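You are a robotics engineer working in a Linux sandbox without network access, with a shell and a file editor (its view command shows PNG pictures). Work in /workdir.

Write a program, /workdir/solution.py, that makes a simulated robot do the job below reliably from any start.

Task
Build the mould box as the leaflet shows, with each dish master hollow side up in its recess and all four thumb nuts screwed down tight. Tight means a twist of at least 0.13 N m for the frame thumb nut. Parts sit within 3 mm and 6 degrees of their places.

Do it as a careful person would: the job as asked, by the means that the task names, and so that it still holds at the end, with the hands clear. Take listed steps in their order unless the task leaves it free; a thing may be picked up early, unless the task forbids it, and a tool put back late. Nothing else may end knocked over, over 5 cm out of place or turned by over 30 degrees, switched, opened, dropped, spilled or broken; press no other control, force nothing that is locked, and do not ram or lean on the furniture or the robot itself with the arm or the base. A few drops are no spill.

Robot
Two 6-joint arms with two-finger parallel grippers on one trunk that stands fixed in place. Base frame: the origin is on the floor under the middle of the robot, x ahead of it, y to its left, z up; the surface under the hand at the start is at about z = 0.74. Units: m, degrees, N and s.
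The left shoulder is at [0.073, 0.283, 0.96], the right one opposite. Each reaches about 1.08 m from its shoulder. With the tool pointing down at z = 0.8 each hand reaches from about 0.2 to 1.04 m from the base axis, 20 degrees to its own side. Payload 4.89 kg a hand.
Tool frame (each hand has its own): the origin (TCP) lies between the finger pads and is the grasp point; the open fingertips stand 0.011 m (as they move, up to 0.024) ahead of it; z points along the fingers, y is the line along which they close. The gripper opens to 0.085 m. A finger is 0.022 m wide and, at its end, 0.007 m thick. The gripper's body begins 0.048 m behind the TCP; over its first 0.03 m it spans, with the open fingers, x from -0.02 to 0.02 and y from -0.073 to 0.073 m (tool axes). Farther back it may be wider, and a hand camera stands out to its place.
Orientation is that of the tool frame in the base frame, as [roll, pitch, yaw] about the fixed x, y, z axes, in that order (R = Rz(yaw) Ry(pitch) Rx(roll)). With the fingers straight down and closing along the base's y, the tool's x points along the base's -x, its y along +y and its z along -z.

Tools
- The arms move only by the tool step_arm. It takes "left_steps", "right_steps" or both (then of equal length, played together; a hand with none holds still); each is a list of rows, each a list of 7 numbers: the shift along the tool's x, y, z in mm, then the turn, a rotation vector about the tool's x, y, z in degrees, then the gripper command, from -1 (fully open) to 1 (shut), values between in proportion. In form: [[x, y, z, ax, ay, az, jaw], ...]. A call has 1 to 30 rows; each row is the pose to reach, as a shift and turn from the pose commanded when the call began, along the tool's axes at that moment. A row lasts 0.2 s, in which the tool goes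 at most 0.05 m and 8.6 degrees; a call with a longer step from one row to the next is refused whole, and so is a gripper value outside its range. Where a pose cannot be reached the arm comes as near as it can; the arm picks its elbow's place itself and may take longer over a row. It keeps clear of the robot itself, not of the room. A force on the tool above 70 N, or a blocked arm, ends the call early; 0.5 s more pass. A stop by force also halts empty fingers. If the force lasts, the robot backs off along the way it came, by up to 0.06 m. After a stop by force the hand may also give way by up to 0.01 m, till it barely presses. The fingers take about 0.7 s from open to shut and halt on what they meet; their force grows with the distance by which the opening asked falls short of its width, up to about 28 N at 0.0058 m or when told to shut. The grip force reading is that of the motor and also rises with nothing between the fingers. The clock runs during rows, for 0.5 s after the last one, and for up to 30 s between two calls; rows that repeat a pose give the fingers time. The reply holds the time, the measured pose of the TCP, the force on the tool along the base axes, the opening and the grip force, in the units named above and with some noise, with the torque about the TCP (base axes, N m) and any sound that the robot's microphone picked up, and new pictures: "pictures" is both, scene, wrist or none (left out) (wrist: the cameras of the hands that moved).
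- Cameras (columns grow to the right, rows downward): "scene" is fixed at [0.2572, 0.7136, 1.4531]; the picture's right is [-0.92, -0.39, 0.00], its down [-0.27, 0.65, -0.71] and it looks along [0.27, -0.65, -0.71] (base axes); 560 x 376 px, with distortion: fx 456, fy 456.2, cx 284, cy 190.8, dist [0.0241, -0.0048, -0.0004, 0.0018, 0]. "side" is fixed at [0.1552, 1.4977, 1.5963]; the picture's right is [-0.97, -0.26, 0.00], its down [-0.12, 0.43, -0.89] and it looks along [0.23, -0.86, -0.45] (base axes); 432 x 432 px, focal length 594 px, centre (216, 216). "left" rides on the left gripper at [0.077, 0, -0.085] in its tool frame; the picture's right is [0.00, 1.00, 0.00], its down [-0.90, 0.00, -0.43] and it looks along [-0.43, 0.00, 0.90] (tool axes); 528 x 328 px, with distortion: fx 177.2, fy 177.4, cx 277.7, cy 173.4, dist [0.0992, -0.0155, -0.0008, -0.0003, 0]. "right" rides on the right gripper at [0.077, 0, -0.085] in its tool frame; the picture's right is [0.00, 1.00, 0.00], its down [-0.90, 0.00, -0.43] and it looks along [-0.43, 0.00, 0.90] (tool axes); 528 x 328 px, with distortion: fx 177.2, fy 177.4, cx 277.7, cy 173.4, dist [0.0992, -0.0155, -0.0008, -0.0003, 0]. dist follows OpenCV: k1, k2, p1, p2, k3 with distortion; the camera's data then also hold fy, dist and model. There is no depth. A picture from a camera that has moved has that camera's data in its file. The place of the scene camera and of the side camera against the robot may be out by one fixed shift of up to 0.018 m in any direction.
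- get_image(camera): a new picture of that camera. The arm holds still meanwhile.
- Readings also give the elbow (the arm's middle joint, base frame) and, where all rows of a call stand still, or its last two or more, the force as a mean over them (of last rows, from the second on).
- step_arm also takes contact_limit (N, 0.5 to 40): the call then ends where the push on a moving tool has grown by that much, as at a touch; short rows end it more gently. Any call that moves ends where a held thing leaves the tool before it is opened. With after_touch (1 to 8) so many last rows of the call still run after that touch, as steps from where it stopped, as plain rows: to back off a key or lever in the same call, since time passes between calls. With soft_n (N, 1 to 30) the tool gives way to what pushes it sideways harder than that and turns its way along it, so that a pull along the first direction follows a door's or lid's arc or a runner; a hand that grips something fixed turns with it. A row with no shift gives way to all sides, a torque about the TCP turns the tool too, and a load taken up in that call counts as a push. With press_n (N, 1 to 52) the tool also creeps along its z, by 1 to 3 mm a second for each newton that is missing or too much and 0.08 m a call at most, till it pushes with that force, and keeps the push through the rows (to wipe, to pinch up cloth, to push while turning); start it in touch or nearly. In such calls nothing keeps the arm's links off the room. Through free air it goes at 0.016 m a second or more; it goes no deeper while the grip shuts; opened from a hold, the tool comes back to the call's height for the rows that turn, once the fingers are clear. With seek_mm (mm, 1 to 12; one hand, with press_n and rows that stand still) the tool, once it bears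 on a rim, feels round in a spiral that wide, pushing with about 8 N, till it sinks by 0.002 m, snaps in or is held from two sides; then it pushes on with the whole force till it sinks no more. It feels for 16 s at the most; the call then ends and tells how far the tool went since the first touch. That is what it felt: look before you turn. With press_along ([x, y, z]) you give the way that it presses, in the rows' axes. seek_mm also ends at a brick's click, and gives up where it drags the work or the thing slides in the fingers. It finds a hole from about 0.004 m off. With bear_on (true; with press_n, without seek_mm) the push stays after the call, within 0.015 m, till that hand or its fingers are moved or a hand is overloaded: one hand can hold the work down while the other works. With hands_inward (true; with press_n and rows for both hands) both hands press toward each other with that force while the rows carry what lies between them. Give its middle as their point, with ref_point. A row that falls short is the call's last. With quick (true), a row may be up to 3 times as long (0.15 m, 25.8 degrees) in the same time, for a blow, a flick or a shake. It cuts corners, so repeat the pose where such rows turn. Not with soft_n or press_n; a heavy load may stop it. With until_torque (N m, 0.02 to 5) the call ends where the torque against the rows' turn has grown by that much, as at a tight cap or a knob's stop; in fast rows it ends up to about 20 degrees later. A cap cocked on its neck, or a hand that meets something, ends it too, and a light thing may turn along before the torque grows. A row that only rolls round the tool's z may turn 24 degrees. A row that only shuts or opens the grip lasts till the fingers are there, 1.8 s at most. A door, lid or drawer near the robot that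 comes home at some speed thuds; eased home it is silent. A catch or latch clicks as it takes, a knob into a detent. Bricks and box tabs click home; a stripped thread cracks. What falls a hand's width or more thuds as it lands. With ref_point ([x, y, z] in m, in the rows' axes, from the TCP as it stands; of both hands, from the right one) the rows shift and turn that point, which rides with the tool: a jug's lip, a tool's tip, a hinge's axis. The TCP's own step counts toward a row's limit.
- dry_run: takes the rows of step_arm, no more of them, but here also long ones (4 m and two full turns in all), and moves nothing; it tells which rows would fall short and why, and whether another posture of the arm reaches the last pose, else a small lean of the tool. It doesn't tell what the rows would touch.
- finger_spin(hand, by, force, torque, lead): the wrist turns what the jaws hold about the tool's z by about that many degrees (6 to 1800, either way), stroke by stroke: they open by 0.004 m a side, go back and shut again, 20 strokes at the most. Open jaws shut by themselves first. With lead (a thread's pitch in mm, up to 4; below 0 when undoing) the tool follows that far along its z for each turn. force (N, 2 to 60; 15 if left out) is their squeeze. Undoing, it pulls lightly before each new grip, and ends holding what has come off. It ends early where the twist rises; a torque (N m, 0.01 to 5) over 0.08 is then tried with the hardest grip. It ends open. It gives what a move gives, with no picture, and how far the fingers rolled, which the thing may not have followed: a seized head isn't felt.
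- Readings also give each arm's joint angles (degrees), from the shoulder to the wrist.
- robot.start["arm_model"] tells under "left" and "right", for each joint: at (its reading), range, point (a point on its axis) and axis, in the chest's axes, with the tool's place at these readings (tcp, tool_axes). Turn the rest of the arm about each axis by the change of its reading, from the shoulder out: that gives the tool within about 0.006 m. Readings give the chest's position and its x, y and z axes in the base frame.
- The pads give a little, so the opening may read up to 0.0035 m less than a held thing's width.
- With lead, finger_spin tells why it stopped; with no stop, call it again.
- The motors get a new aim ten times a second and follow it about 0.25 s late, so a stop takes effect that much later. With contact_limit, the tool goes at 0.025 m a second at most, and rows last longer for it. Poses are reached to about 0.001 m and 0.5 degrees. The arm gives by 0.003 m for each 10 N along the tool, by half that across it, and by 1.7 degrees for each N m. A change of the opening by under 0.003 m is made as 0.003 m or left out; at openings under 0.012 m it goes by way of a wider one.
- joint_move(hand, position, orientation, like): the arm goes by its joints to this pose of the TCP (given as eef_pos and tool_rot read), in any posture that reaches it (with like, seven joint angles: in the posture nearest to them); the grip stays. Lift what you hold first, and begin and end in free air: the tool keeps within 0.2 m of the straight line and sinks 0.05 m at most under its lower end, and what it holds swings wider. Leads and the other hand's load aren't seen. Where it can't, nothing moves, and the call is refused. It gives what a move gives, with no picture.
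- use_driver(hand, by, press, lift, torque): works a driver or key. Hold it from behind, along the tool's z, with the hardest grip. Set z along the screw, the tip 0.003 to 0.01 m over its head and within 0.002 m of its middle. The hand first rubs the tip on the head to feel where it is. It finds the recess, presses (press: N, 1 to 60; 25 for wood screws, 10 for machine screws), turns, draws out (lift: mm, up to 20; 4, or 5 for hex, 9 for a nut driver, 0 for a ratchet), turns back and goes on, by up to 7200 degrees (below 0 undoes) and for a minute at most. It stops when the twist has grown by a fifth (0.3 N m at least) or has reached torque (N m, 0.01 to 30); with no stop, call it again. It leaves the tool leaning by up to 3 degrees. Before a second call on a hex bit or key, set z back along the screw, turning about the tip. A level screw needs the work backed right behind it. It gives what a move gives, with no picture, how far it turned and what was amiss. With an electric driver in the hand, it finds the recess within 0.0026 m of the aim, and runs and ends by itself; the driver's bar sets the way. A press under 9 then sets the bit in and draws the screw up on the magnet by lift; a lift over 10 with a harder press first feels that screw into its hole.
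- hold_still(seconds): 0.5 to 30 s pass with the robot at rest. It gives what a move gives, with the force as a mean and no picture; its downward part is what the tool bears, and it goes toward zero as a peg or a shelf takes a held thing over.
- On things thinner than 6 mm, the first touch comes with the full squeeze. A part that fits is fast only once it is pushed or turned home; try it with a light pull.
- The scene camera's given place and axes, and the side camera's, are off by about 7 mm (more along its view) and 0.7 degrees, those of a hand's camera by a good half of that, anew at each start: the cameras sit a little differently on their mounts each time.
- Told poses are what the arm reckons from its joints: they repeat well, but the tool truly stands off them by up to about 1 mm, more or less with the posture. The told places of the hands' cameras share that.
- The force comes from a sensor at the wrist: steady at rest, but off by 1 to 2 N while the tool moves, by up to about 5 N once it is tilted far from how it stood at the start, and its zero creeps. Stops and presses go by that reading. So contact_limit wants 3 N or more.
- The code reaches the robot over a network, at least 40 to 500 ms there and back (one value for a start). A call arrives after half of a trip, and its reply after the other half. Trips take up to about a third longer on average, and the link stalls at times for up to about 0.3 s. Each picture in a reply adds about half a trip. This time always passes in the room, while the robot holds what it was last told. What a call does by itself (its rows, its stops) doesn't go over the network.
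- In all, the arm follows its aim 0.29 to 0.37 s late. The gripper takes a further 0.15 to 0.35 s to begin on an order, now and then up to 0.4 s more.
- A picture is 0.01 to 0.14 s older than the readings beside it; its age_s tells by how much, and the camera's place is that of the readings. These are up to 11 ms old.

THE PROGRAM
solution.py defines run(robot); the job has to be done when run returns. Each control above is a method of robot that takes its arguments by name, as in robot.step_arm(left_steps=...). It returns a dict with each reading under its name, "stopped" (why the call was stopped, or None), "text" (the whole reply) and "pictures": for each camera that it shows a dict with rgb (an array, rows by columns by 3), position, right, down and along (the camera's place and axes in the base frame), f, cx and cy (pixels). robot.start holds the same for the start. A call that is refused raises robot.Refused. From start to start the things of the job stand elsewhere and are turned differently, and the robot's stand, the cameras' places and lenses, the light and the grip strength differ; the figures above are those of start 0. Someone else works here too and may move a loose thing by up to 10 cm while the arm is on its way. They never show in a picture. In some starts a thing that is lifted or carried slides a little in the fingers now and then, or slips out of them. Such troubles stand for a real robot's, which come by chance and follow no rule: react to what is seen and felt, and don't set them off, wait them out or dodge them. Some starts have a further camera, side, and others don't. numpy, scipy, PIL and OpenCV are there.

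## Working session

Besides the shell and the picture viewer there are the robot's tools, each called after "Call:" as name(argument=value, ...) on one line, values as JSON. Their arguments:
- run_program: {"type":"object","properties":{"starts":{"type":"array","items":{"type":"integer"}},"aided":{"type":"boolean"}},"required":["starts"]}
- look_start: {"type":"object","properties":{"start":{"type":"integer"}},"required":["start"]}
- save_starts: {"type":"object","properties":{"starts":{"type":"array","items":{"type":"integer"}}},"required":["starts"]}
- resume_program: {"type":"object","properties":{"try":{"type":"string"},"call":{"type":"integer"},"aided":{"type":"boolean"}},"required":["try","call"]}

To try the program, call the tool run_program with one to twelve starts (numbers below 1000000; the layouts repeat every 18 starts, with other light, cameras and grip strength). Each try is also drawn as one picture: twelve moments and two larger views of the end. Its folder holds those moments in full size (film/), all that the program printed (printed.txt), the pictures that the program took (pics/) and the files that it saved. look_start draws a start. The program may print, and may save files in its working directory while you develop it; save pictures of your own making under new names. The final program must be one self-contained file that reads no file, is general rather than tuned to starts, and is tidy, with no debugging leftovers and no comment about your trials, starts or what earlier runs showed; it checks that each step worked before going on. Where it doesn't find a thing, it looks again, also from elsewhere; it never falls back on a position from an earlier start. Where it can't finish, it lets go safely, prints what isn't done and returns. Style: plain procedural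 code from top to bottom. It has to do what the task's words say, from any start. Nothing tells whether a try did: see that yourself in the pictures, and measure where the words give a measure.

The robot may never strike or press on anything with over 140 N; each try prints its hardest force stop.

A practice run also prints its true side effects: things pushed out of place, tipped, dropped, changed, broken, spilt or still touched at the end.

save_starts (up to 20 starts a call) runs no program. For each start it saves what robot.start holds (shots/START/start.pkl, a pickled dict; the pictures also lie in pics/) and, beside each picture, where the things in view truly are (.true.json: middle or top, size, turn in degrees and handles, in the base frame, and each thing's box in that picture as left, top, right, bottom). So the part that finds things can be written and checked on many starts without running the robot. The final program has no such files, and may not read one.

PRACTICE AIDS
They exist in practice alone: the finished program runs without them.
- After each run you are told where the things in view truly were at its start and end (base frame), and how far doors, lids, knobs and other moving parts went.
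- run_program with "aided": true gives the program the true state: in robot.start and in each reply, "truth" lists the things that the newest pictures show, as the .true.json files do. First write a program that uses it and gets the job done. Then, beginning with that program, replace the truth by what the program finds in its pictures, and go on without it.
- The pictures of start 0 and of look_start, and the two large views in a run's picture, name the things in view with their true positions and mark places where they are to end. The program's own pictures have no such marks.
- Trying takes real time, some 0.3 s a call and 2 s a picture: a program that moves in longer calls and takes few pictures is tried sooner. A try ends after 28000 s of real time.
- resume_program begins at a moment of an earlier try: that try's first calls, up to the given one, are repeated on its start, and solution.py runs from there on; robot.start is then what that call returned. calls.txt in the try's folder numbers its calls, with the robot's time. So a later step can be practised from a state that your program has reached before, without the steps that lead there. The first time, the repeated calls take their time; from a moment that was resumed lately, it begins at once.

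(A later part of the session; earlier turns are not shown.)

Call:
run_program(starts=[0,8,2,4,6,10,11,13], aided=true)

```text
start 0: the program ran to its end; ended at 1075 s after 708 calls; force stops 0; side effects: none; picture: runs/034_start0/film.png
truly, at the start (base frame, m): mould box base middle [0.674, 0.005, 0.792], turned -91.0 degrees; round dish master middle [0.468, 0.208, 0.761], turned 150.0 degrees; hexagonal dish master middle [0.512, -0.094, 0.761], turned -160.0 degrees; square dish master middle [0.547, 0.379, 0.761], turned -175.0 degrees; triangular dish master middle [0.434, 0.3, 0.756], turned -171.0 degrees; orange divider middle [0.488, -0.278, 0.773], turned -91.0 degrees; teal divider middle [0.54, -0.279, 0.773], turned -91.0 degrees; grooved corner post middle [0.497, -0.158, 0.776], turned 152.0 degrees; grooved corner post middle [0.664, -0.134, 0.776], turned 40.0 degrees; grooved corner post middle [0.431, -0.239, 0.767], turned -67.0 degrees; grooved corner post middle [0.452, -0.293, 0.776], turned 89.0 degrees; wall panel middle [0.592, -0.279, 0.775], turned -91.0 degrees; wall panel middle [0.644, -0.28, 0.775], turned -91.0 degrees; wall panel middle [0.696, -0.281, 0.775], turned -91.0 degrees; wall panel middle [0.748, -0.281, 0.775], turned -91.0 degrees; top frame middle [0.686, 0.275, 0.765], turned -91.0 degrees
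truly, at the end (base frame, m): mould box base middle [0.674, 0.005, 0.792], turned -91.0 degrees; round dish master middle [0.468, 0.208, 0.761], turned 150.0 degrees; hexagonal dish master middle [0.511, -0.094, 0.761], turned -161.0 degrees; square dish master middle [0.547, 0.379, 0.761], turned -175.0 degrees; triangular dish master middle [0.435, 0.301, 0.752], turned -170.0 degrees; orange divider middle [0.674, 0.005, 0.788], turned -91.0 degrees; teal divider middle [0.673, 0.005, 0.788], turned 179.0 degrees; grooved corner post middle [0.588, -0.079, 0.794], turned 179.0 degrees; grooved corner post middle [0.76, 0.089, 0.794], turned -1.0 degrees; grooved corner post middle [0.758, -0.081, 0.794], turned -90.0 degrees; grooved corner post middle [0.59, 0.091, 0.794], turned 89.0 degrees; wall panel middle [0.673, -0.08, 0.796], turned 179.0 degrees; wall panel middle [0.758, 0.004, 0.796], turned -91.0 degrees; wall panel middle [0.589, 0.006, 0.796], turned -91.0 degrees; wall panel middle [0.675, 0.089, 0.796], turned 179.0 degrees; top frame middle [0.685, 0.275, 0.765], turned -91.0 degrees
Trying again: dropped on purpose.
Trying again: dropped on purpose.
Trying again: dropped on purpose.
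Trying again: dropped on purpose.
Trying again: the wall has slipped out of the fingers.
Trying again: dropped on purpose.
Trying again: dropped on purpose.
Trying again: the wall has slipped out of the fingers.
The mould box is built.

start 8: the program ran to its end; ended at 738 s after 228 calls; force stops 0; side effects: none; picture: runs/034_start8/film.png
truly, at the start (base frame, m): mould box base middle [0.682, -0.03, 0.792], turned -94.0 degrees; round dish master middle [0.479, 0.371, 0.758], turned 8.0 degrees; hexagonal dish master middle [0.477, -0.024, 0.761], turned 84.0 degrees; square dish master middle [0.47, 0.308, 0.757], turned -89.0 degrees; triangular dish master middle [0.537, 0.099, 0.761], turned 51.0 degrees; orange divider middle [0.479, -0.301, 0.773], turned -94.0 degrees; teal divider middle [0.531, -0.305, 0.773], turned -94.0 degrees; grooved corner post middle [0.504, -0.189, 0.776], turned 148.0 degrees; grooved corner post middle [0.431, 0.159, 0.753], turned 88.0 degrees; grooved corner post middle [0.554, -0.181, 0.776], turned -157.0 degrees; grooved corner post middle [0.701, -0.19, 0.776], turned 49.0 degrees; wall panel middle [0.582, -0.309, 0.775], turned -94.0 degrees; wall panel middle [0.634, -0.312, 0.775], turned -94.0 degrees; wall panel middle [0.686, -0.316, 0.775], turned -94.0 degrees; wall panel middle [0.738, -0.32, 0.775], turned -94.0 degrees; top frame middle [0.71, 0.238, 0.765], turned -94.0 degrees
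truly, at the end (base frame, m): mould box base middle [0.682, -0.03, 0.792], turned -94.0 degrees; round dish master middle [0.479, 0.371, 0.758], turned 8.0 degrees; hexagonal dish master middle [0.477, -0.024, 0.761], turned 84.0 degrees; square dish master middle [0.47, 0.308, 0.757], turned -89.0 degrees; triangular dish master middle [0.537, 0.099, 0.761], turned 51.0 degrees; orange divider middle [0.682, -0.031, 0.788], turned -94.0 degrees; teal divider middle [0.556, -0.286, 0.767], turned -94.0 degrees; grooved corner post middle [0.504, -0.189, 0.776], turned 148.0 degrees; grooved corner post middle [0.431, 0.159, 0.753], turned 88.0 degrees; grooved corner post middle [0.554, -0.181, 0.776], turned -157.0 degrees; grooved corner post middle [0.701, -0.19, 0.776], turned 49.0 degrees; wall panel middle [0.584, -0.309, 0.775], turned -94.0 degrees; wall panel middle [0.634, -0.312, 0.775], turned -94.0 degrees; wall panel middle [0.686, -0.316, 0.775], turned -94.0 degrees; wall panel middle [0.738, -0.32, 0.775], turned -94.0 degrees; top frame middle [0.71, 0.238, 0.765], turned -94.0 degrees
Trying again: dropped on purpose.
Trying again: dropped on purpose.
Trying again: the teal divider cannot be gripped where it lies.
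Trying again: the teal divider cannot be gripped where it lies.
Trying again: the teal divider cannot be gripped where it lies.
Trying again: the teal divider cannot be gripped where it lies.
Trying again: the teal divider cannot be gripped where it lies.
Trying again: the teal divider cannot be gripped where it lies.
Trying again: the teal divider cannot be gripped where it lies.
Trying again: the teal divider cannot be gripped where it lies.
Trying again: the teal divider cannot be gripped where it lies.
Trying again: the teal divider cannot be gripped where it lies.
Trying again: the teal divider cannot be gripped where it lies.
Trying again: the teal divider cannot be gripped where it lies.
Trying again: the teal divider cannot be gripped where it lies.
Stopped: the teal divider could not be built in. Not done: teal divider, post, wall, tightening the nuts.

start 2: the program crashed; ended at 1702 s after 889 calls; force stops 0; side effects: none; picture: runs/034_start2/film.png
truly, at the start (base frame, m): mould box base middle [0.647, -0.038, 0.792], turned -78.0 degrees; round dish master middle [0.415, 0.274, 0.761], turned 123.0 degrees; hexagonal dish master middle [0.462, 0.027, 0.761], turned 24.0 degrees; square dish master middle [0.451, 0.382, 0.757], turned -86.0 degrees; triangular dish master middle [0.372, 0.37, 0.754], turned 37.0 degrees; orange divider middle [0.434, -0.319, 0.773], turned -90.0 degrees; teal divider middle [0.486, -0.319, 0.773], turned -90.0 degrees; grooved corner post middle [0.395, -0.075, 0.776], turned -170.0 degrees; grooved corner post middle [0.488, 0.138, 0.776], turned 63.0 degrees; grooved corner post middle [0.488, -0.201, 0.776], turned -110.0 degrees; grooved corner post middle [0.397, -0.231, 0.776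], turned 102.0 degrees; wall panel middle [0.538, -0.319, 0.775], turned -90.0 degrees; wall panel middle [0.59, -0.319, 0.775], turned -90.0 degrees; wall panel middle [0.642, -0.319, 0.775], turned -90.0 degrees; wall panel middle [0.694, -0.319, 0.775], turned -90.0 degrees; top frame middle [0.624, 0.236, 0.765], turned -90.0 degrees
truly, at the end (base frame, m): mould box base middle [0.647, -0.038, 0.792], turned -78.0 degrees; round dish master middle [0.415, 0.274, 0.761], turned 123.0 degrees; hexagonal dish master middle [0.462, 0.027, 0.761], turned 24.0 degrees; square dish master middle [0.451, 0.382, 0.757], turned -86.0 degrees; triangular dish master middle [0.372, 0.37, 0.754], turned 36.0 degrees; orange divider middle [0.647, -0.038, 0.788], turned 102.0 degrees; teal divider middle [0.647, -0.038, 0.788], turned 12.0 degrees; grooved corner post middle [0.748, -0.103, 0.794], turned -169.0 degrees; grooved corner post middle [0.546, 0.028, 0.794], turned 101.0 degrees; grooved corner post middle [0.581, -0.138, 0.794], turned -78.0 degrees; grooved corner post middle [0.713, 0.063, 0.794], turned 102.0 degrees; wall panel middle [0.69, -0.164, 0.752], turned -168.0 degrees; wall panel middle [0.63, 0.045, 0.796], turned 12.0 degrees; wall panel middle [0.665, -0.121, 0.796], turned -168.0 degrees; wall panel middle [0.801, -0.242, 0.743], turned -66.0 degrees; top frame middle [0.624, 0.236, 0.765], turned -90.0 degrees
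Trying again: dropped on purpose.
Trying again: dropped on purpose.
Trying again: the teal divider cannot be gripped where it lies.
Trying again: the teal divider cannot be gripped where it lies.
Trying again: the teal divider cannot be gripped where it lies.
Trying again: the teal divider cannot be gripped where it lies.
Trying again: the teal divider cannot be gripped where it lies.
Trying again: the teal divider cannot be gripped where it lies.
Trying again: the teal divider cannot be gripped where it lies.
Trying again: the grip missed the teal divider.
Trying again: the teal divider cannot be gripped where it lies.
Trying again: the post has slipped out of the fingers.
Trying again: dropped on purpose.
Trying again: dropped on purpose.
Trying again: the wall has slipped out of the fingers.
Trying again: the wall cannot be gripped where it lies.
Trying again: the wall cannot be gripped where it lies.
Trying again: the wall cannot be gripped where it lies.
Trying again: the wall cannot be gripped where it lies.
Trying again: the wall cannot be gripped where it lies.
Trying again: the wall cannot be gripped where it lies.
Trying again: the wall cannot be gripped where it lies.
Trying again: the wall cannot be gripped where it lies.
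Trying again: the wall cannot be gripped where it lies.
Traceback (most recent call last):
  File "solution.py", line 1987, in run
    try: _run(robot)
         ~~~~^^^^^^^
  File "solution.py", line 1924, in run
    build(*step)
    ~~~~~^^^^^^^
  File "solution.py", line 1890, in build
    if not (loose_parts(kind) or search(kind)):
                                 ~~~~~~^^^^^^
  File "solution.py", line 1992, in search
    if world.searches > 2: raise RuntimeError("too many searches")
                           ^^^^^^^^^^^^^^^^^^^^^^^^^^^^^^^^^^^^^^^
RuntimeError: too many searches

start 4: the program crashed; ended at 1089 s after 604 calls; force stops 0; side effects: none; picture: runs/034_start4/film.png
truly, at the start (base frame, m): mould box base middle [0.617, 0.016, 0.792], turned -92.0 degrees; round dish master middle [0.458, 0.301, 0.761], turned -92.0 degrees; hexagonal dish master middle [0.425, 0.129, 0.761], turned -26.0 degrees; square dish master middle [0.427, 0.386, 0.761], turned -162.0 degrees; triangular dish master middle [0.423, 0.211, 0.761], turned 78.0 degrees; orange divider middle [0.427, -0.264, 0.773], turned -92.0 degrees; teal divider middle [0.479, -0.265, 0.773], turned -92.0 degrees; grooved corner post middle [0.447, 0.066, 0.776], turned -92.0 degrees; grooved corner post middle [0.636, -0.146, 0.776], turned -67.0 degrees; grooved corner post middle [0.397, 0.021, 0.776], turned -129.0 degrees; grooved corner post middle [0.439, -0.059, 0.776], turned -14.0 degrees; wall panel middle [0.531, -0.266, 0.775], turned -92.0 degrees; wall panel middle [0.583, -0.268, 0.775], turned -92.0 degrees; wall panel middle [0.635, -0.269, 0.775], turned -92.0 degrees; wall panel middle [0.687, -0.271, 0.775], turned -92.0 degrees; top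 frame middle [0.633, 0.286, 0.765], turned -92.0 degrees
truly, at the end (base frame, m): mould box base middle [0.617, 0.016, 0.792], turned -92.0 degrees; round dish master middle [0.458, 0.301, 0.761], turned -92.0 degrees; hexagonal dish master middle [0.425, 0.129, 0.761], turned -26.0 degrees; square dish master middle [0.428, 0.386, 0.761], turned -162.0 degrees; triangular dish master middle [0.423, 0.211, 0.761], turned 78.0 degrees; orange divider middle [0.617, 0.017, 0.788], turned 88.0 degrees; teal divider middle [0.618, 0.017, 0.788], turned 178.0 degrees; grooved corner post middle [0.53, -0.066, 0.794], turned -92.0 degrees; grooved corner post middle [0.705, 0.099, 0.794], turned -91.0 degrees; grooved corner post middle [0.7, -0.071, 0.794], turned -92.0 degrees; grooved corner post middle [0.535, 0.104, 0.794], turned -2.0 degrees; wall panel middle [0.62, 0.101, 0.796], turned -2.0 degrees; wall panel middle [0.615, -0.068, 0.796], turned 178.0 degrees; wall panel middle [0.533, 0.019, 0.796], turned -91.0 degrees; wall panel middle [0.795, -0.104, 0.743], turned -97.0 degrees; top frame middle [0.633, 0.286, 0.765], turned -92.0 degrees
Trying again: dropped on purpose.
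Trying again: the orange divider cannot be gripped where it lies.
Trying again: dropped on purpose.
Trying again: dropped on purpose.
Trying again: dropped on purpose.
Trying again: dropped on purpose.
Trying again: dropped on purpose.
Trying again: the wall cannot be gripped where it lies.
Trying again: the wall cannot be gripped where it lies.
Traceback (most recent call last):
  File "solution.py", line 1987, in run
    try: _run(robot)
         ~~~~^^^^^^^
  File "solution.py", line 1924, in run
    build(*step)
    ~~~~~^^^^^^^
  File "solution.py", line 1890, in build
    if not (loose_parts(kind) or search(kind)):
                                 ~~~~~~^^^^^^
  File "solution.py", line 1992, in search
    if world.searches > 2: raise RuntimeError("too many searches")
                           ^^^^^^^^^^^^^^^^^^^^^^^^^^^^^^^^^^^^^^^
RuntimeError: too many searches

start 6: the program ran to its end; ended at 1026 s after 689 calls; force stops 0; side effects: none; picture: runs/034_start6/film.png
truly, at the start (base frame, m): mould box base middle [0.491, 0.053, 0.792], turned -176.0 degrees; round dish master middle [0.237, 0.446, 0.757], turned -152.0 degrees; hexagonal dish master middle [0.31, 0.177, 0.761], turned -75.0 degrees; square dish master middle [0.316, 0.245, 0.761], turned 61.0 degrees; triangular dish master middle [0.238, 0.212, 0.757], turned -4.0 degrees; orange divider middle [0.298, -0.228, 0.773], turned -90.0 degrees; teal divider middle [0.35, -0.228, 0.773], turned -90.0 degrees; grooved corner post middle [0.329, 0.118, 0.776], turned -113.0 degrees; grooved corner post middle [0.481, -0.118, 0.776], turned -85.0 degrees; grooved corner post middle [0.229, -0.256, 0.753], turned -176.0 degrees; grooved corner post middle [0.233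, 0.037, 0.767], turned 10.0 degrees; wall panel middle [0.402, -0.228, 0.775], turned -90.0 degrees; wall panel middle [0.454, -0.227, 0.775], turned -90.0 degrees; wall panel middle [0.506, -0.227, 0.775], turned -90.0 degrees; wall panel middle [0.558, -0.226, 0.775], turned -90.0 degrees; top frame middle [0.483, 0.328, 0.765], turned -90.0 degrees
truly, at the end (base frame, m): mould box base middle [0.491, 0.053, 0.792], turned -176.0 degrees; round dish master middle [0.237, 0.446, 0.757], turned -151.0 degrees; hexagonal dish master middle [0.31, 0.177, 0.761], turned -75.0 degrees; square dish master middle [0.316, 0.245, 0.761], turned 61.0 degrees; triangular dish master middle [0.237, 0.212, 0.757], turned -4.0 degrees; orange divider middle [0.491, 0.053, 0.788], turned 4.0 degrees; teal divider middle [0.491, 0.053, 0.788], turned 94.0 degrees; grooved corner post middle [0.412, -0.037, 0.794], turned -86.0 degrees; grooved corner post middle [0.4, 0.132, 0.794], turned -85.0 degrees; grooved corner post middle [0.57, 0.143, 0.794], turned -177.0 degrees; grooved corner post middle [0.581, -0.026, 0.794], turned 2.0 degrees; wall panel middle [0.496, -0.031, 0.796], turned 4.0 degrees; wall panel middle [0.485, 0.138, 0.796], turned 4.0 degrees; wall panel middle [0.575, 0.059, 0.796], turned -86.0 degrees; wall panel middle [0.407, 0.048, 0.796], turned -86.0 degrees; top frame middle [0.484, 0.328, 0.765], turned -90.0 degrees
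Trying again: dropped on purpose.
Trying again: dropped on purpose.
Trying again: dropped on purpose.
Trying again: dropped on purpose.
Trying again: dropped on purpose.
Trying again: the grip missed the wall.
Trying again: dropped on purpose.
The mould box is built.

start 10: the program ran to its end; ended at 1621 s after 797 calls; force stops 0; side effects: none; picture: runs/034_start10/film.png
truly, at the start (base frame, m): mould box base middle [0.517, -0.011, 0.792], turned -91.0 degrees; round dish master middle [0.281, 0.049, 0.757], turned 79.0 degrees; hexagonal dish master middle [0.278, -0.051, 0.757], turned 37.0 degrees; square dish master middle [0.375, 0.389, 0.761], turned -88.0 degrees; triangular dish master middle [0.384, 0.154, 0.761], turned 54.0 degrees; orange divider middle [0.328, -0.291, 0.773], turned -91.0 degrees; teal divider middle [0.38, -0.292, 0.773], turned -91.0 degrees; grooved corner post middle [0.379, 0.218, 0.776], turned -83.0 degrees; grooved corner post middle [0.309, 0.156, 0.776], turned 54.0 degrees; grooved corner post middle [0.458, -0.168, 0.776], turned -139.0 degrees; grooved corner post middle [0.376, -0.077, 0.776], turned 52.0 degrees; wall panel middle [0.432, -0.294, 0.775], turned -91.0 degrees; wall panel middle [0.484, -0.295, 0.775], turned -91.0 degrees; wall panel middle [0.536, -0.296, 0.775], turned -91.0 degrees; wall panel middle [0.588, -0.297, 0.775], turned -91.0 degrees; top frame middle [0.532, 0.259, 0.765], turned -91.0 degrees
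truly, at the end (base frame, m): mould box base middle [0.517, -0.011, 0.792], turned -91.0 degrees; round dish master middle [0.281, 0.049, 0.757], turned 80.0 degrees; hexagonal dish master middle [0.278, -0.051, 0.757], turned 37.0 degrees; square dish master middle [0.375, 0.389, 0.761], turned -88.0 degrees; triangular dish master middle [0.384, 0.154, 0.761], turned 54.0 degrees; orange divider middle [0.517, -0.01, 0.788], turned 88.0 degrees; teal divider middle [0.518, -0.011, 0.788], turned 179.0 degrees; grooved corner post middle [0.605, 0.072, 0.794], turned -91.0 degrees; grooved corner post middle [0.6, -0.097, 0.794], turned 89.0 degrees; grooved corner post middle [0.43, -0.093, 0.794], turned 179.0 degrees; grooved corner post middle [0.435, 0.077, 0.794], turned 88.0 degrees; wall panel middle [0.603, -0.012, 0.796], turned -92.0 degrees; wall panel middle [0.52, 0.075, 0.796], turned 179.0 degrees; wall panel middle [0.516, -0.095, 0.796], turned 179.0 degrees; wall panel middle [0.651, -0.249, 0.748], turned -97.0 degrees; top frame middle [0.532, 0.259, 0.765], turned -91.0 degrees
Trying again: dropped on purpose.
Trying again: dropped on purpose.
Trying again: dropped on purpose.
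Trying again: the wall has slipped out of the fingers.
Trying again: dropped on purpose.
Trying again: the wall cannot be gripped where it lies.
Trying again: the wall has slipped out of the fingers.
Trying again: dropped on purpose.
Trying again: the wall cannot be gripped where it lies.
Trying again: the wall cannot be gripped where it lies.
Trying again: the wall cannot be gripped where it lies.
Trying again: the wall cannot be gripped where it lies.
Trying again: the wall cannot be gripped where it lies.
Trying again: the wall cannot be gripped where it lies.
Trying again: the wall cannot be gripped where it lies.
Trying again: the wall cannot be gripped where it lies.
Trying again: the wall cannot be gripped where it lies.
Trying again: the wall cannot be gripped where it lies.
Trying again: the wall cannot be gripped where it lies.
Trying again: the wall cannot be gripped where it lies.
Trying again: the wall cannot be gripped where it lies.
Trying again: the wall cannot be gripped where it lies.
Trying again: the wall cannot be gripped where it lies.
Trying again: the wall cannot be gripped where it lies.
Trying again: the wall cannot be gripped where it lies.
Stopped: the wall could not be built in. Not done: wall, tightening the nuts.

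start 11: the program ran to its end; ended at 1585 s after 850 calls; force stops 0; side effects: none; picture: runs/034_start11/film.png
truly, at the start (base frame, m): mould box base middle [0.681, -0.061, 0.792], turned -90.0 degrees; round dish master middle [0.455, 0.222, 0.76], turned 47.0 degrees; hexagonal dish master middle [0.443, 0.004, 0.757], turned -32.0 degrees; square dish master middle [0.446, 0.343, 0.757], turned -102.0 degrees; triangular dish master middle [0.517, 0.083, 0.761], turned 7.0 degrees; orange divider middle [0.498, -0.346, 0.773], turned -90.0 degrees; teal divider middle [0.55, -0.346, 0.773], turned -90.0 degrees; grooved corner post middle [0.417, -0.048, 0.753], turned -120.0 degrees; grooved corner post middle [0.522, 0.004, 0.776], turned 93.0 degrees; grooved corner post middle [0.433, -0.184, 0.767], turned -95.0 degrees; grooved corner post middle [0.462, -0.291, 0.776], turned -11.0 degrees; wall panel middle [0.602, -0.346, 0.775], turned -90.0 degrees; wall panel middle [0.654, -0.346, 0.775], turned -90.0 degrees; wall panel middle [0.706, -0.347, 0.775], turned -90.0 degrees; wall panel middle [0.758, -0.347, 0.775], turned -90.0 degrees; top frame middle [0.69, 0.209, 0.765], turned -90.0 degrees
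truly, at the end (base frame, m): mould box base middle [0.681, -0.061, 0.792], turned -90.0 degrees; round dish master middle [0.454, 0.222, 0.759], turned 47.0 degrees; hexagonal dish master middle [0.442, 0.004, 0.757], turned -32.0 degrees; square dish master middle [0.445, 0.343, 0.757], turned -102.0 degrees; triangular dish master middle [0.517, 0.083, 0.761], turned 7.0 degrees; orange divider middle [0.681, -0.061, 0.788], turned -90.0 degrees; teal divider middle [0.681, -0.061, 0.788], turned 0.0 degrees; grooved corner post middle [0.766, 0.023, 0.794], turned -180.0 degrees; grooved corner post middle [0.596, 0.024, 0.794], turned 90.0 degrees; grooved corner post middle [0.596, -0.146, 0.794], turned -92.0 degrees; grooved corner post middle [0.766, -0.147, 0.794], turned 0.0 degrees; wall panel middle [0.596, -0.06, 0.796], turned -90.0 degrees; wall panel middle [0.68, -0.147, 0.796], turned 0.0 degrees; wall panel middle [0.766, -0.062, 0.796], turned -90.0 degrees; wall panel middle [0.681, 0.023, 0.796], turned 180.0 degrees; top frame middle [0.69, 0.209, 0.765], turned -90.0 degrees
Trying again: dropped on purpose.
Trying again: dropped on purpose.
Trying again: the post has slipped out of the fingers.
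Trying again: dropped on purpose.
Trying again: dropped on purpose.
Trying again: the wall cannot be gripped where it lies.
Trying again: the wall is not where it was.
Trying again: the wall cannot be gripped where it lies.
Trying again: the wall cannot be gripped where it lies.
Trying again: dropped on purpose.
Trying again: the wall is not where it was.
Trying again: dropped on purpose.
Trying again: the wall does not go in.
The mould box is built.

start 13: the program ran to its end; ended at 719 s after 321 calls; force stops 0; side effects: none; picture: runs/034_start13/film.png
truly, at the start (base frame, m): mould box base middle [0.571, -0.004, 0.792], turned -90.0 degrees; round dish master middle [0.427, 0.311, 0.761], turned -121.0 degrees; hexagonal dish master middle [0.404, 0.115, 0.761], turned -75.0 degrees; square dish master middle [0.331, 0.126, 0.757], turned 103.0 degrees; triangular dish master middle [0.39, -0.066, 0.761], turned -45.0 degrees; orange divider middle [0.39, -0.29, 0.773], turned -90.0 degrees; teal divider middle [0.442, -0.29, 0.773], turned -90.0 degrees; grooved corner post middle [0.37, -0.124, 0.776], turned -95.0 degrees; grooved corner post middle [0.41, -0.173, 0.776], turned 40.0 degrees; grooved corner post middle [0.586, -0.145, 0.776], turned -159.0 degrees; grooved corner post middle [0.331, -0.173, 0.767], turned -173.0 degrees; wall panel middle [0.494, -0.29, 0.775], turned -90.0 degrees; wall panel middle [0.546, -0.289, 0.775], turned -90.0 degrees; wall panel middle [0.598, -0.289, 0.775], turned -90.0 degrees; wall panel middle [0.65, -0.289, 0.775], turned -90.0 degrees; top frame middle [0.579, 0.266, 0.765], turned -90.0 degrees
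truly, at the end (base frame, m): mould box base middle [0.571, -0.004, 0.792], turned -90.0 degrees; round dish master middle [0.427, 0.311, 0.761], turned -121.0 degrees; hexagonal dish master middle [0.404, 0.115, 0.761], turned -75.0 degrees; square dish master middle [0.331, 0.126, 0.757], turned 103.0 degrees; triangular dish master middle [0.383, -0.068, 0.761], turned -43.0 degrees; orange divider middle [0.571, -0.004, 0.788], turned -90.0 degrees; teal divider middle [0.438, -0.04, 0.752], turned -85.0 degrees; grooved corner post middle [0.37, -0.124, 0.776], turned -95.0 degrees; grooved corner post middle [0.41, -0.173, 0.776], turned 40.0 degrees; grooved corner post middle [0.586, -0.145, 0.776], turned -159.0 degrees; grooved corner post middle [0.331, -0.173, 0.767], turned -173.0 degrees; wall panel middle [0.494, -0.29, 0.775], turned -90.0 degrees; wall panel middle [0.546, -0.289, 0.775], turned -90.0 degrees; wall panel middle [0.598, -0.289, 0.775], turned -90.0 degrees; wall panel middle [0.65, -0.289, 0.775], turned -90.0 degrees; top frame middle [0.579, 0.266, 0.765], turned -90.0 degrees
Trying again: dropped on purpose.
Trying again: dropped on purpose.
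Trying again: the grip missed the teal divider.
Trying again: the grip missed the teal divider.
Trying again: the teal divider cannot be gripped where it lies.
Trying again: the grip missed the teal divider.
Trying again: the teal divider cannot be gripped where it lies.
Trying again: the teal divider cannot be gripped where it lies.
Trying again: the teal divider cannot be gripped where it lies.
Trying again: the teal divider cannot be gripped where it lies.
Trying again: the teal divider cannot be gripped where it lies.
Trying again: the teal divider cannot be gripped where it lies.
Trying again: the teal divider cannot be gripped where it lies.
Trying again: the teal divider cannot be gripped where it lies.
Stopped: the teal divider could not be built in. Not done: teal divider, post, wall, tightening the nuts.
```

```bash
cd /workdir && wc -l src/*.py && ls runs | tail -20
```

```text
   35 src/00_head.py
  147 src/10_geometry.py
  127 src/20_shapes.py
  125 src/30_motion.py
  148 src/40_vision.py
   87 src/50_find.py
  143 src/55_colour.py
  157 src/60_things.py
  106 src/62_fallen.py
  112 src/65_survey.py
  202 src/70_plan.py
  226 src/80_handle.py
  195 src/85_build.py
  121 src/90_job.py
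 1931 total
032_start62
032_start63
032_start64
032_start65
033_start0
033_start1
033_start11
033_start14
033_start3
033_start5
033_start7
033_start8
034_start0
034_start10
034_start11
034_start13
034_start2
034_start4
034_start6
034_start8
```

```bash
cd /workdir && cat src/70_plan.py
```

```text
# ---------------------------------------------------------------- choosing a hand and a grasp

def pinches_of(kind):
    """Where the fingers may close on a part: (spot, heading, width, how far the tips reach past the spot, cost)."""
    sides = SHAPES[kind].sides
    headings = np.arange(0, 360, max(360 / sides, 15)) + 90
    if kind == "triangular dish":
        return [(spin((0, 0, heading)) @ (0, 7, z), heading + turn, 42, 3, abs(z))
                for heading in headings for turn in (0, 180) for z in (0, 4, -4)]
    if "dish" in kind:
        width = {4: 40, 6: 44}.get(sides, 46)
        return [((0, 0, z), heading, width, 3, abs(z)) for heading in headings for z in (0, 4, -4)]
    if kind == "post":
        return [((0, 0, z), heading, 26, reach, 8 - reach) for heading in headings for z in (12, -12) for reach in (8, 0)]
    if kind == "nut":
        return [(spin((0, 0, heading)) @ (x, 0, 0), heading, 22, reach, 3 * (3 - reach) + 2 * abs(x))
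                for heading in headings for reach in (3, 1, -1) for x in (0, 4, -4)]
    if kind == "frame":
        return [(spin((0, 0, heading)) @ (x, 88, 0), heading + turn, 24, reach, abs(x) / 5 + 3 * (11 - reach))
                for heading in headings for turn in (0, 180) for x in (0, 30, -30) for reach in (11, 2.5)]
    return [((-side * x, 0, 15), 90 - 90 * side, 6, reach, cost + 10 * (8 - reach)) for side in (1, -1) for reach in (8, 0)
            for x, cost in {21: 0, -21: 60, 55: 60, -55: 60, 68: 90, -68: 90}.items()]


@cache
def grasps_of(kind):
    grasps = []
    for spot, heading, width, reach, cost in pinches_of(kind):
        for lean in np.arange(-30, 31, 15) if kind in PANELS else np.arange(-180, 180, 15):
            depth = reach + 4 * abs(np.sin(np.radians(lean))) * (kind != "nut")
            pose = backed(pointing_down(spot, heading, lean), fingertip(width) - depth)
            grasps.append(SimpleNamespace(pose=pose, width=width, cost=cost, straight=lean == 0))
    if kind == "nut":
        # A nut that lies cone up is taken with the fingers' lowest corners, to be swung onto its rim.
        lows = [backed(pointing_down((0, 0, -10.5), heading, lean), fingertip(22) - 10)
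                for heading in range(0, 360, 15) for lean in (135, -135)]
        grasps += [SimpleNamespace(pose=pose, width=22, cost=0, straight=False) for pose in lows]
    if "divider" in kind:
        grasps += [SimpleNamespace(**{**vars(grasp), "pose": OVER @ grasp.pose}) for grasp in grasps]
    return grasps


@cache
def grasps_across(kind):
    """The grasps across the width of a panel that lies on its face."""
    grasps, edges = [], SHAPES[kind].edges
    for x in np.outer((1, -1), {"wall": (0, 25, 50), "orange divider": (22, 50), "teal divider": (0, 35, 62)}[kind]).flat:
        heights = edges[abs(edges[:, 0] - x) < 11, 2]
        width, spot = np.ptp(heights), (x, 0, (heights.min() + heights.max()) / 2)
        for face, roll, heading, reach in product((90, -90), (0, 5, -5, 10, -10), (0, 180), (8, 4, 1.5, 0)):
            pose = make_pose(spot, spin((face + roll, 0, 0))) @ backed(pointing_down((0, 0, 0), heading), fingertip(width) - reach)
            cost = (8 - reach) ** 2 / 3 + abs(abs(x) - 35) / 5 + 3 * abs(roll)
            grasps.append(SimpleNamespace(pose=pose, width=width, cost=cost))
    return grasps


def strain(hand, poses):
    """How awkward tool poses are for an arm; infinite where it is no use trying, or where the forearm's end would come too low."""
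    wrist = poses[..., :3, 3] - 220 * poses[..., :3, 2]
    ahead, aside = wrist[..., 0] - 60, wrist[..., 1] - 420 * SIDE[hand]
    radius = np.hypot(ahead, aside)
    bearing = np.arctan2(aside, ahead) + SIDE[hand] * 136 / radius
    pitch = np.arctan2(poses[..., 0, 2] * np.cos(bearing) + poses[..., 1, 2] * np.sin(bearing), -poses[..., 2, 2])
    lean = np.degrees(np.arccos(np.clip(-poses[..., 2, 2], -1, 1)))
    turn = abs(np.degrees(np.arctan2(-poses[..., 1, 0] - poses[..., 0, 1], poses[..., 1, 1] - poses[..., 0, 0])))
    cost = lean + np.maximum(radius - 760, 0) / 4 + np.maximum(320 - radius, 0) / 4 + turn / 15 + np.maximum(turn - 100, 0) / 2
    across = -SIDE[hand] * wrist[..., 1]
    cost += np.clip(260 - wrist[..., 0], 0, 30) * abs(poses[..., 0, 1]) + np.maximum(across - 240, 0) / 3
    possible = (lean < 62) & (turn < 140) & (radius < 900) & (radius > 258) & (across < 350)
    return np.where(possible & (wrist[..., 2] - 100 * np.sin(pitch) > ABOVE_ALL + 10), cost, np.inf)


def room_for(pose, opening, but=None):
    """The gripper's least distance from the table, the leaflet and the things about it."""
    corners = carry(pose, np.vstack(gripper_pieces(opening)))
    room = min(corners[:, 2].min() - TABLE, clearance(corners, [leaflet()]) + 20)
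    for thing in neighbours(pose[:3, 3], 130 + lean_of(pose), but):
        points = carry(inverse(pose) @ thing.pose, thing.shape.edges[:, :3])
        room = min(room, clearance(corners, moved_solids(thing.pose, thing.shape.solids)),
                   clearance(points[points[:, 2] < 40], gripper_solids(round(opening))))
    return room


def crowding(room):
    return np.inf if room < 0.8 else 25 * max(0, 1 / room - 1 / 7)


def approach_of(thing, grasp):
    """The opening with which to come down on a part, and how tight it is there."""
    pose = thing.pose @ grasp.pose
    shut = room_for(pose, grasp.width, thing)
    return min((crowding(min(shut, room_for(pose, grasp.width + spare, thing))) + 2 * (16 - spare), grasp.width + spare)
               for spare in (16, 11, 7))


def plan_move(thing, goals, grasps, hands):
    """The best way to take a part to one of the goals, each a pose and a cost; None if there is no way."""
    poses, queue = np.array([grasp.pose for grasp in grasps]), []
    targets = [(goal, turn, cost) for goal, cost in goals for turn in same_looking(thing.kind)]
    for hand in hands:
        first = strain(hand, thing.pose @ poses) + [grasp.cost for grasp in grasps] + 3 * (hand in world.parked)
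        for mishap in world.mishaps:
            first += 25 * (abs(thing.pose @ poses - mishap)[:, :3] * (30, 30, 30, 1) < 5).all((1, 2))
        for number, (goal, turn, cost) in enumerate(targets):
            costs = first + 1.5 * strain(hand, goal @ turn @ poses) + cost
            queue += [(costs[which], False, hand, which, number) for which in np.flatnonzero(np.isfinite(costs))]
    heapq.heapify(queue)
    approaches, releases, refused = {}, {}, {hand: [] for hand in hands}
    while queue:
        cost, checked, hand, which, number = heapq.heappop(queue)
        if len(refused[hand]) > 40:
            continue
        grasp, goal = grasps[which], targets[number][0] @ targets[number][1]
        pick, place = thing.pose @ grasp.pose, goal @ grasp.pose
        key = place.round(1).tobytes()
        if not checked:
            if which not in approaches:
                approaches[which] = approach_of(thing, grasp)
            if key not in releases and np.isfinite(approaches[which][0]):
                releases[key] = crowding(min(room_for(place, grasp.width + spare, thing) for spare in (0, 8)))
            if np.isfinite(approaches[which][0]) and np.isfinite(releases[key]):
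                heapq.heappush(queue, (cost + approaches[which][0] + releases[key], True, hand, which, number))
        elif not any(np.linalg.norm(difference(pose, bad)) < 12 for bad in refused[hand] for pose in (pick, place)):
            use(hand)
            way_in = overhead(world.aim[hand], standoff(pick)) + [pick]
            if not in_reach(hand, way_in):
                refused[hand].append(pick)
            elif not in_reach(hand, way_in + overhead(pick, place, [carry(inverse(grasp.pose), thing.shape.corners)]) + [standoff(place)]):
                refused[hand].append(place)
            else:
                return SimpleNamespace(hand=hand, grasp=grasp, opening=approaches[which][1], goal=goal, target=targets[number], cost=cost)
    return None


def free_spots(half_length, size):
    """The three best spots on the mat, within both arms' reach, for a thing that long along x and that thick: (cost, pose)."""
    core, spots = [(x, 0, z) for x in np.linspace(-half_length, half_length, 9) for z in (7, 16)], []
    for x, y, yaw in product(range(-130, 131, 20), range(-180, 361, 20), (0, 90) if half_length else (0,)):
        spot = world.mat.pose @ flat(x, y, 0, yaw)
        near = [other for other in neighbours(spot[:3, 3], 90 + half_length) if other.kind != "mat"]
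        room = clearance(carry(spot, core), [planes for other in near for planes in moved_solids(other.pose, other.shape.solids)]) - size
        cost = max(strain(hand, pointing_down(spot[:3, 3])) for hand in HANDS) + 2 * max(0, 50 - room)
        if room > 15 and np.isfinite(cost) and abs(x) + half_length * (yaw == 0) < 165:
            spots.append((cost + abs(y) / 40, spot))
    return sorted(spots, key=lambda pair: pair[0])[:9:4]


def resting_places(kind, pose):
    """Where a part may stand upright, or on its side if it has to be turned over: (pose, cost).
    A squat part may be let go leaning, as it tips the rest of the way. One with no room to be turned is first moved as it lies."""
    shape, goals = SHAPES[kind], []
    size = np.linalg.norm(shape.corners[:, :2], axis=1).max()
    if kind in PANELS:
        return [(raised(spot, -shape.corners[:, 2].min()), cost) for cost, spot in free_spots(size, 3)]
    spots, squat = free_spots(0, size), kind not in ("post", "frame")
    if squat and tilt_of(pose) > 120:
        tilts = {105: 0, 180: 400}
    else:
        tilts = {0: 0} | ({40: 40} if squat else {}) | ({90: 400} if 60 < tilt_of(pose) < 120 else {})
    for tilt, turn in product(tilts, range(0, 360 // shape.sides, 30)):
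        lies = make_pose(axes=spin((0, tilt, 0))) @ flat(yaw=turn)
        height = (tilt > 60) - carry(lies, shape.corners)[:, 2].min()
        yaws = range(0, 360 if tilt % 180 else 1, 30)
        goals += [(spot @ flat(0, 0, height, yaw) @ lies, cost + tilts[tilt]) for cost, spot in spots for yaw in yaws]
    return goals


def lying_places():
    """Where a panel may be laid on its face within both arms' reach, or let go leaning so that it falls on its face."""
    return [(spot @ make_pose((0, 0, height), spin((roll, 0, 0))), cost) for cost, spot in free_spots(80, 12)
            for roll, height in ((90, 3), (-90, 3), (135, 19), (-135, 19))]


def all_grasps(kind):
    return grasps_of(kind) + (grasps_across(kind) if kind in PANELS else [])


def can_be_gripped(thing, pose):
    return any(room_for(pose @ grasp.pose, grasp.width + 11, thing) > 2
               for grasp in all_grasps(thing.kind) if grasp.cost < 65 and lean_of(pose @ grasp.pose) < 45)


def pushes_for(thing):
    """The ways to push a part along one of its axes with the shut fingers: (cost, hand, tool pose behind it, shift)."""
    points, middle = carry(thing.pose, within(thing.shape.edges, 2.5)), thing.pose[:3, 3]
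    others = [planes for other in neighbours(middle, 220, thing) for planes in moved_solids(other.pose, other.shape.solids)] + [leaflet()]
    for axis, distance in product(np.vstack([np.eye(3), -np.eye(3)]), (35, 65, 100)):
        along, rear = thing.pose[:3, :3] @ axis, carry(thing.pose, axis * (thing.shape.corners @ axis).min())
        way = unit(along * (1, 1, 0))
        before, after = carry(inverse(world.mat.pose), (middle, middle + distance * way))
        if abs(along[2]) > 0.4 or after[0] < min(before[0] - 15, -150) or abs(after[1]) > 450:
            continue
        if any(clearance(points + step * way, others) < 0 for step in range(10, distance + 10, 10)):
            continue
        cost = distance / 5 + 200 * (not can_be_gripped(thing, shifted(thing.pose, distance * way)))
        for turn, aside in product((-180, -90, 0, 90, 180), (0, 7, -7)):
            heading = np.degrees(np.arctan2(way[1], way[0])) + turn
            start = backed(pointing_down(rear - 22 * way + aside * np.cross(UP, way), heading), fingertip(0) - 1)
            room = min(room_for(shifted(start, step * way), 0, thing) for step in np.linspace(0, distance + 12, 5))
            yield from ((cost + crowding(room) + abs(aside) + strain(hand, start), hand, start, (distance + 12) * way) for hand in HANDS)
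```

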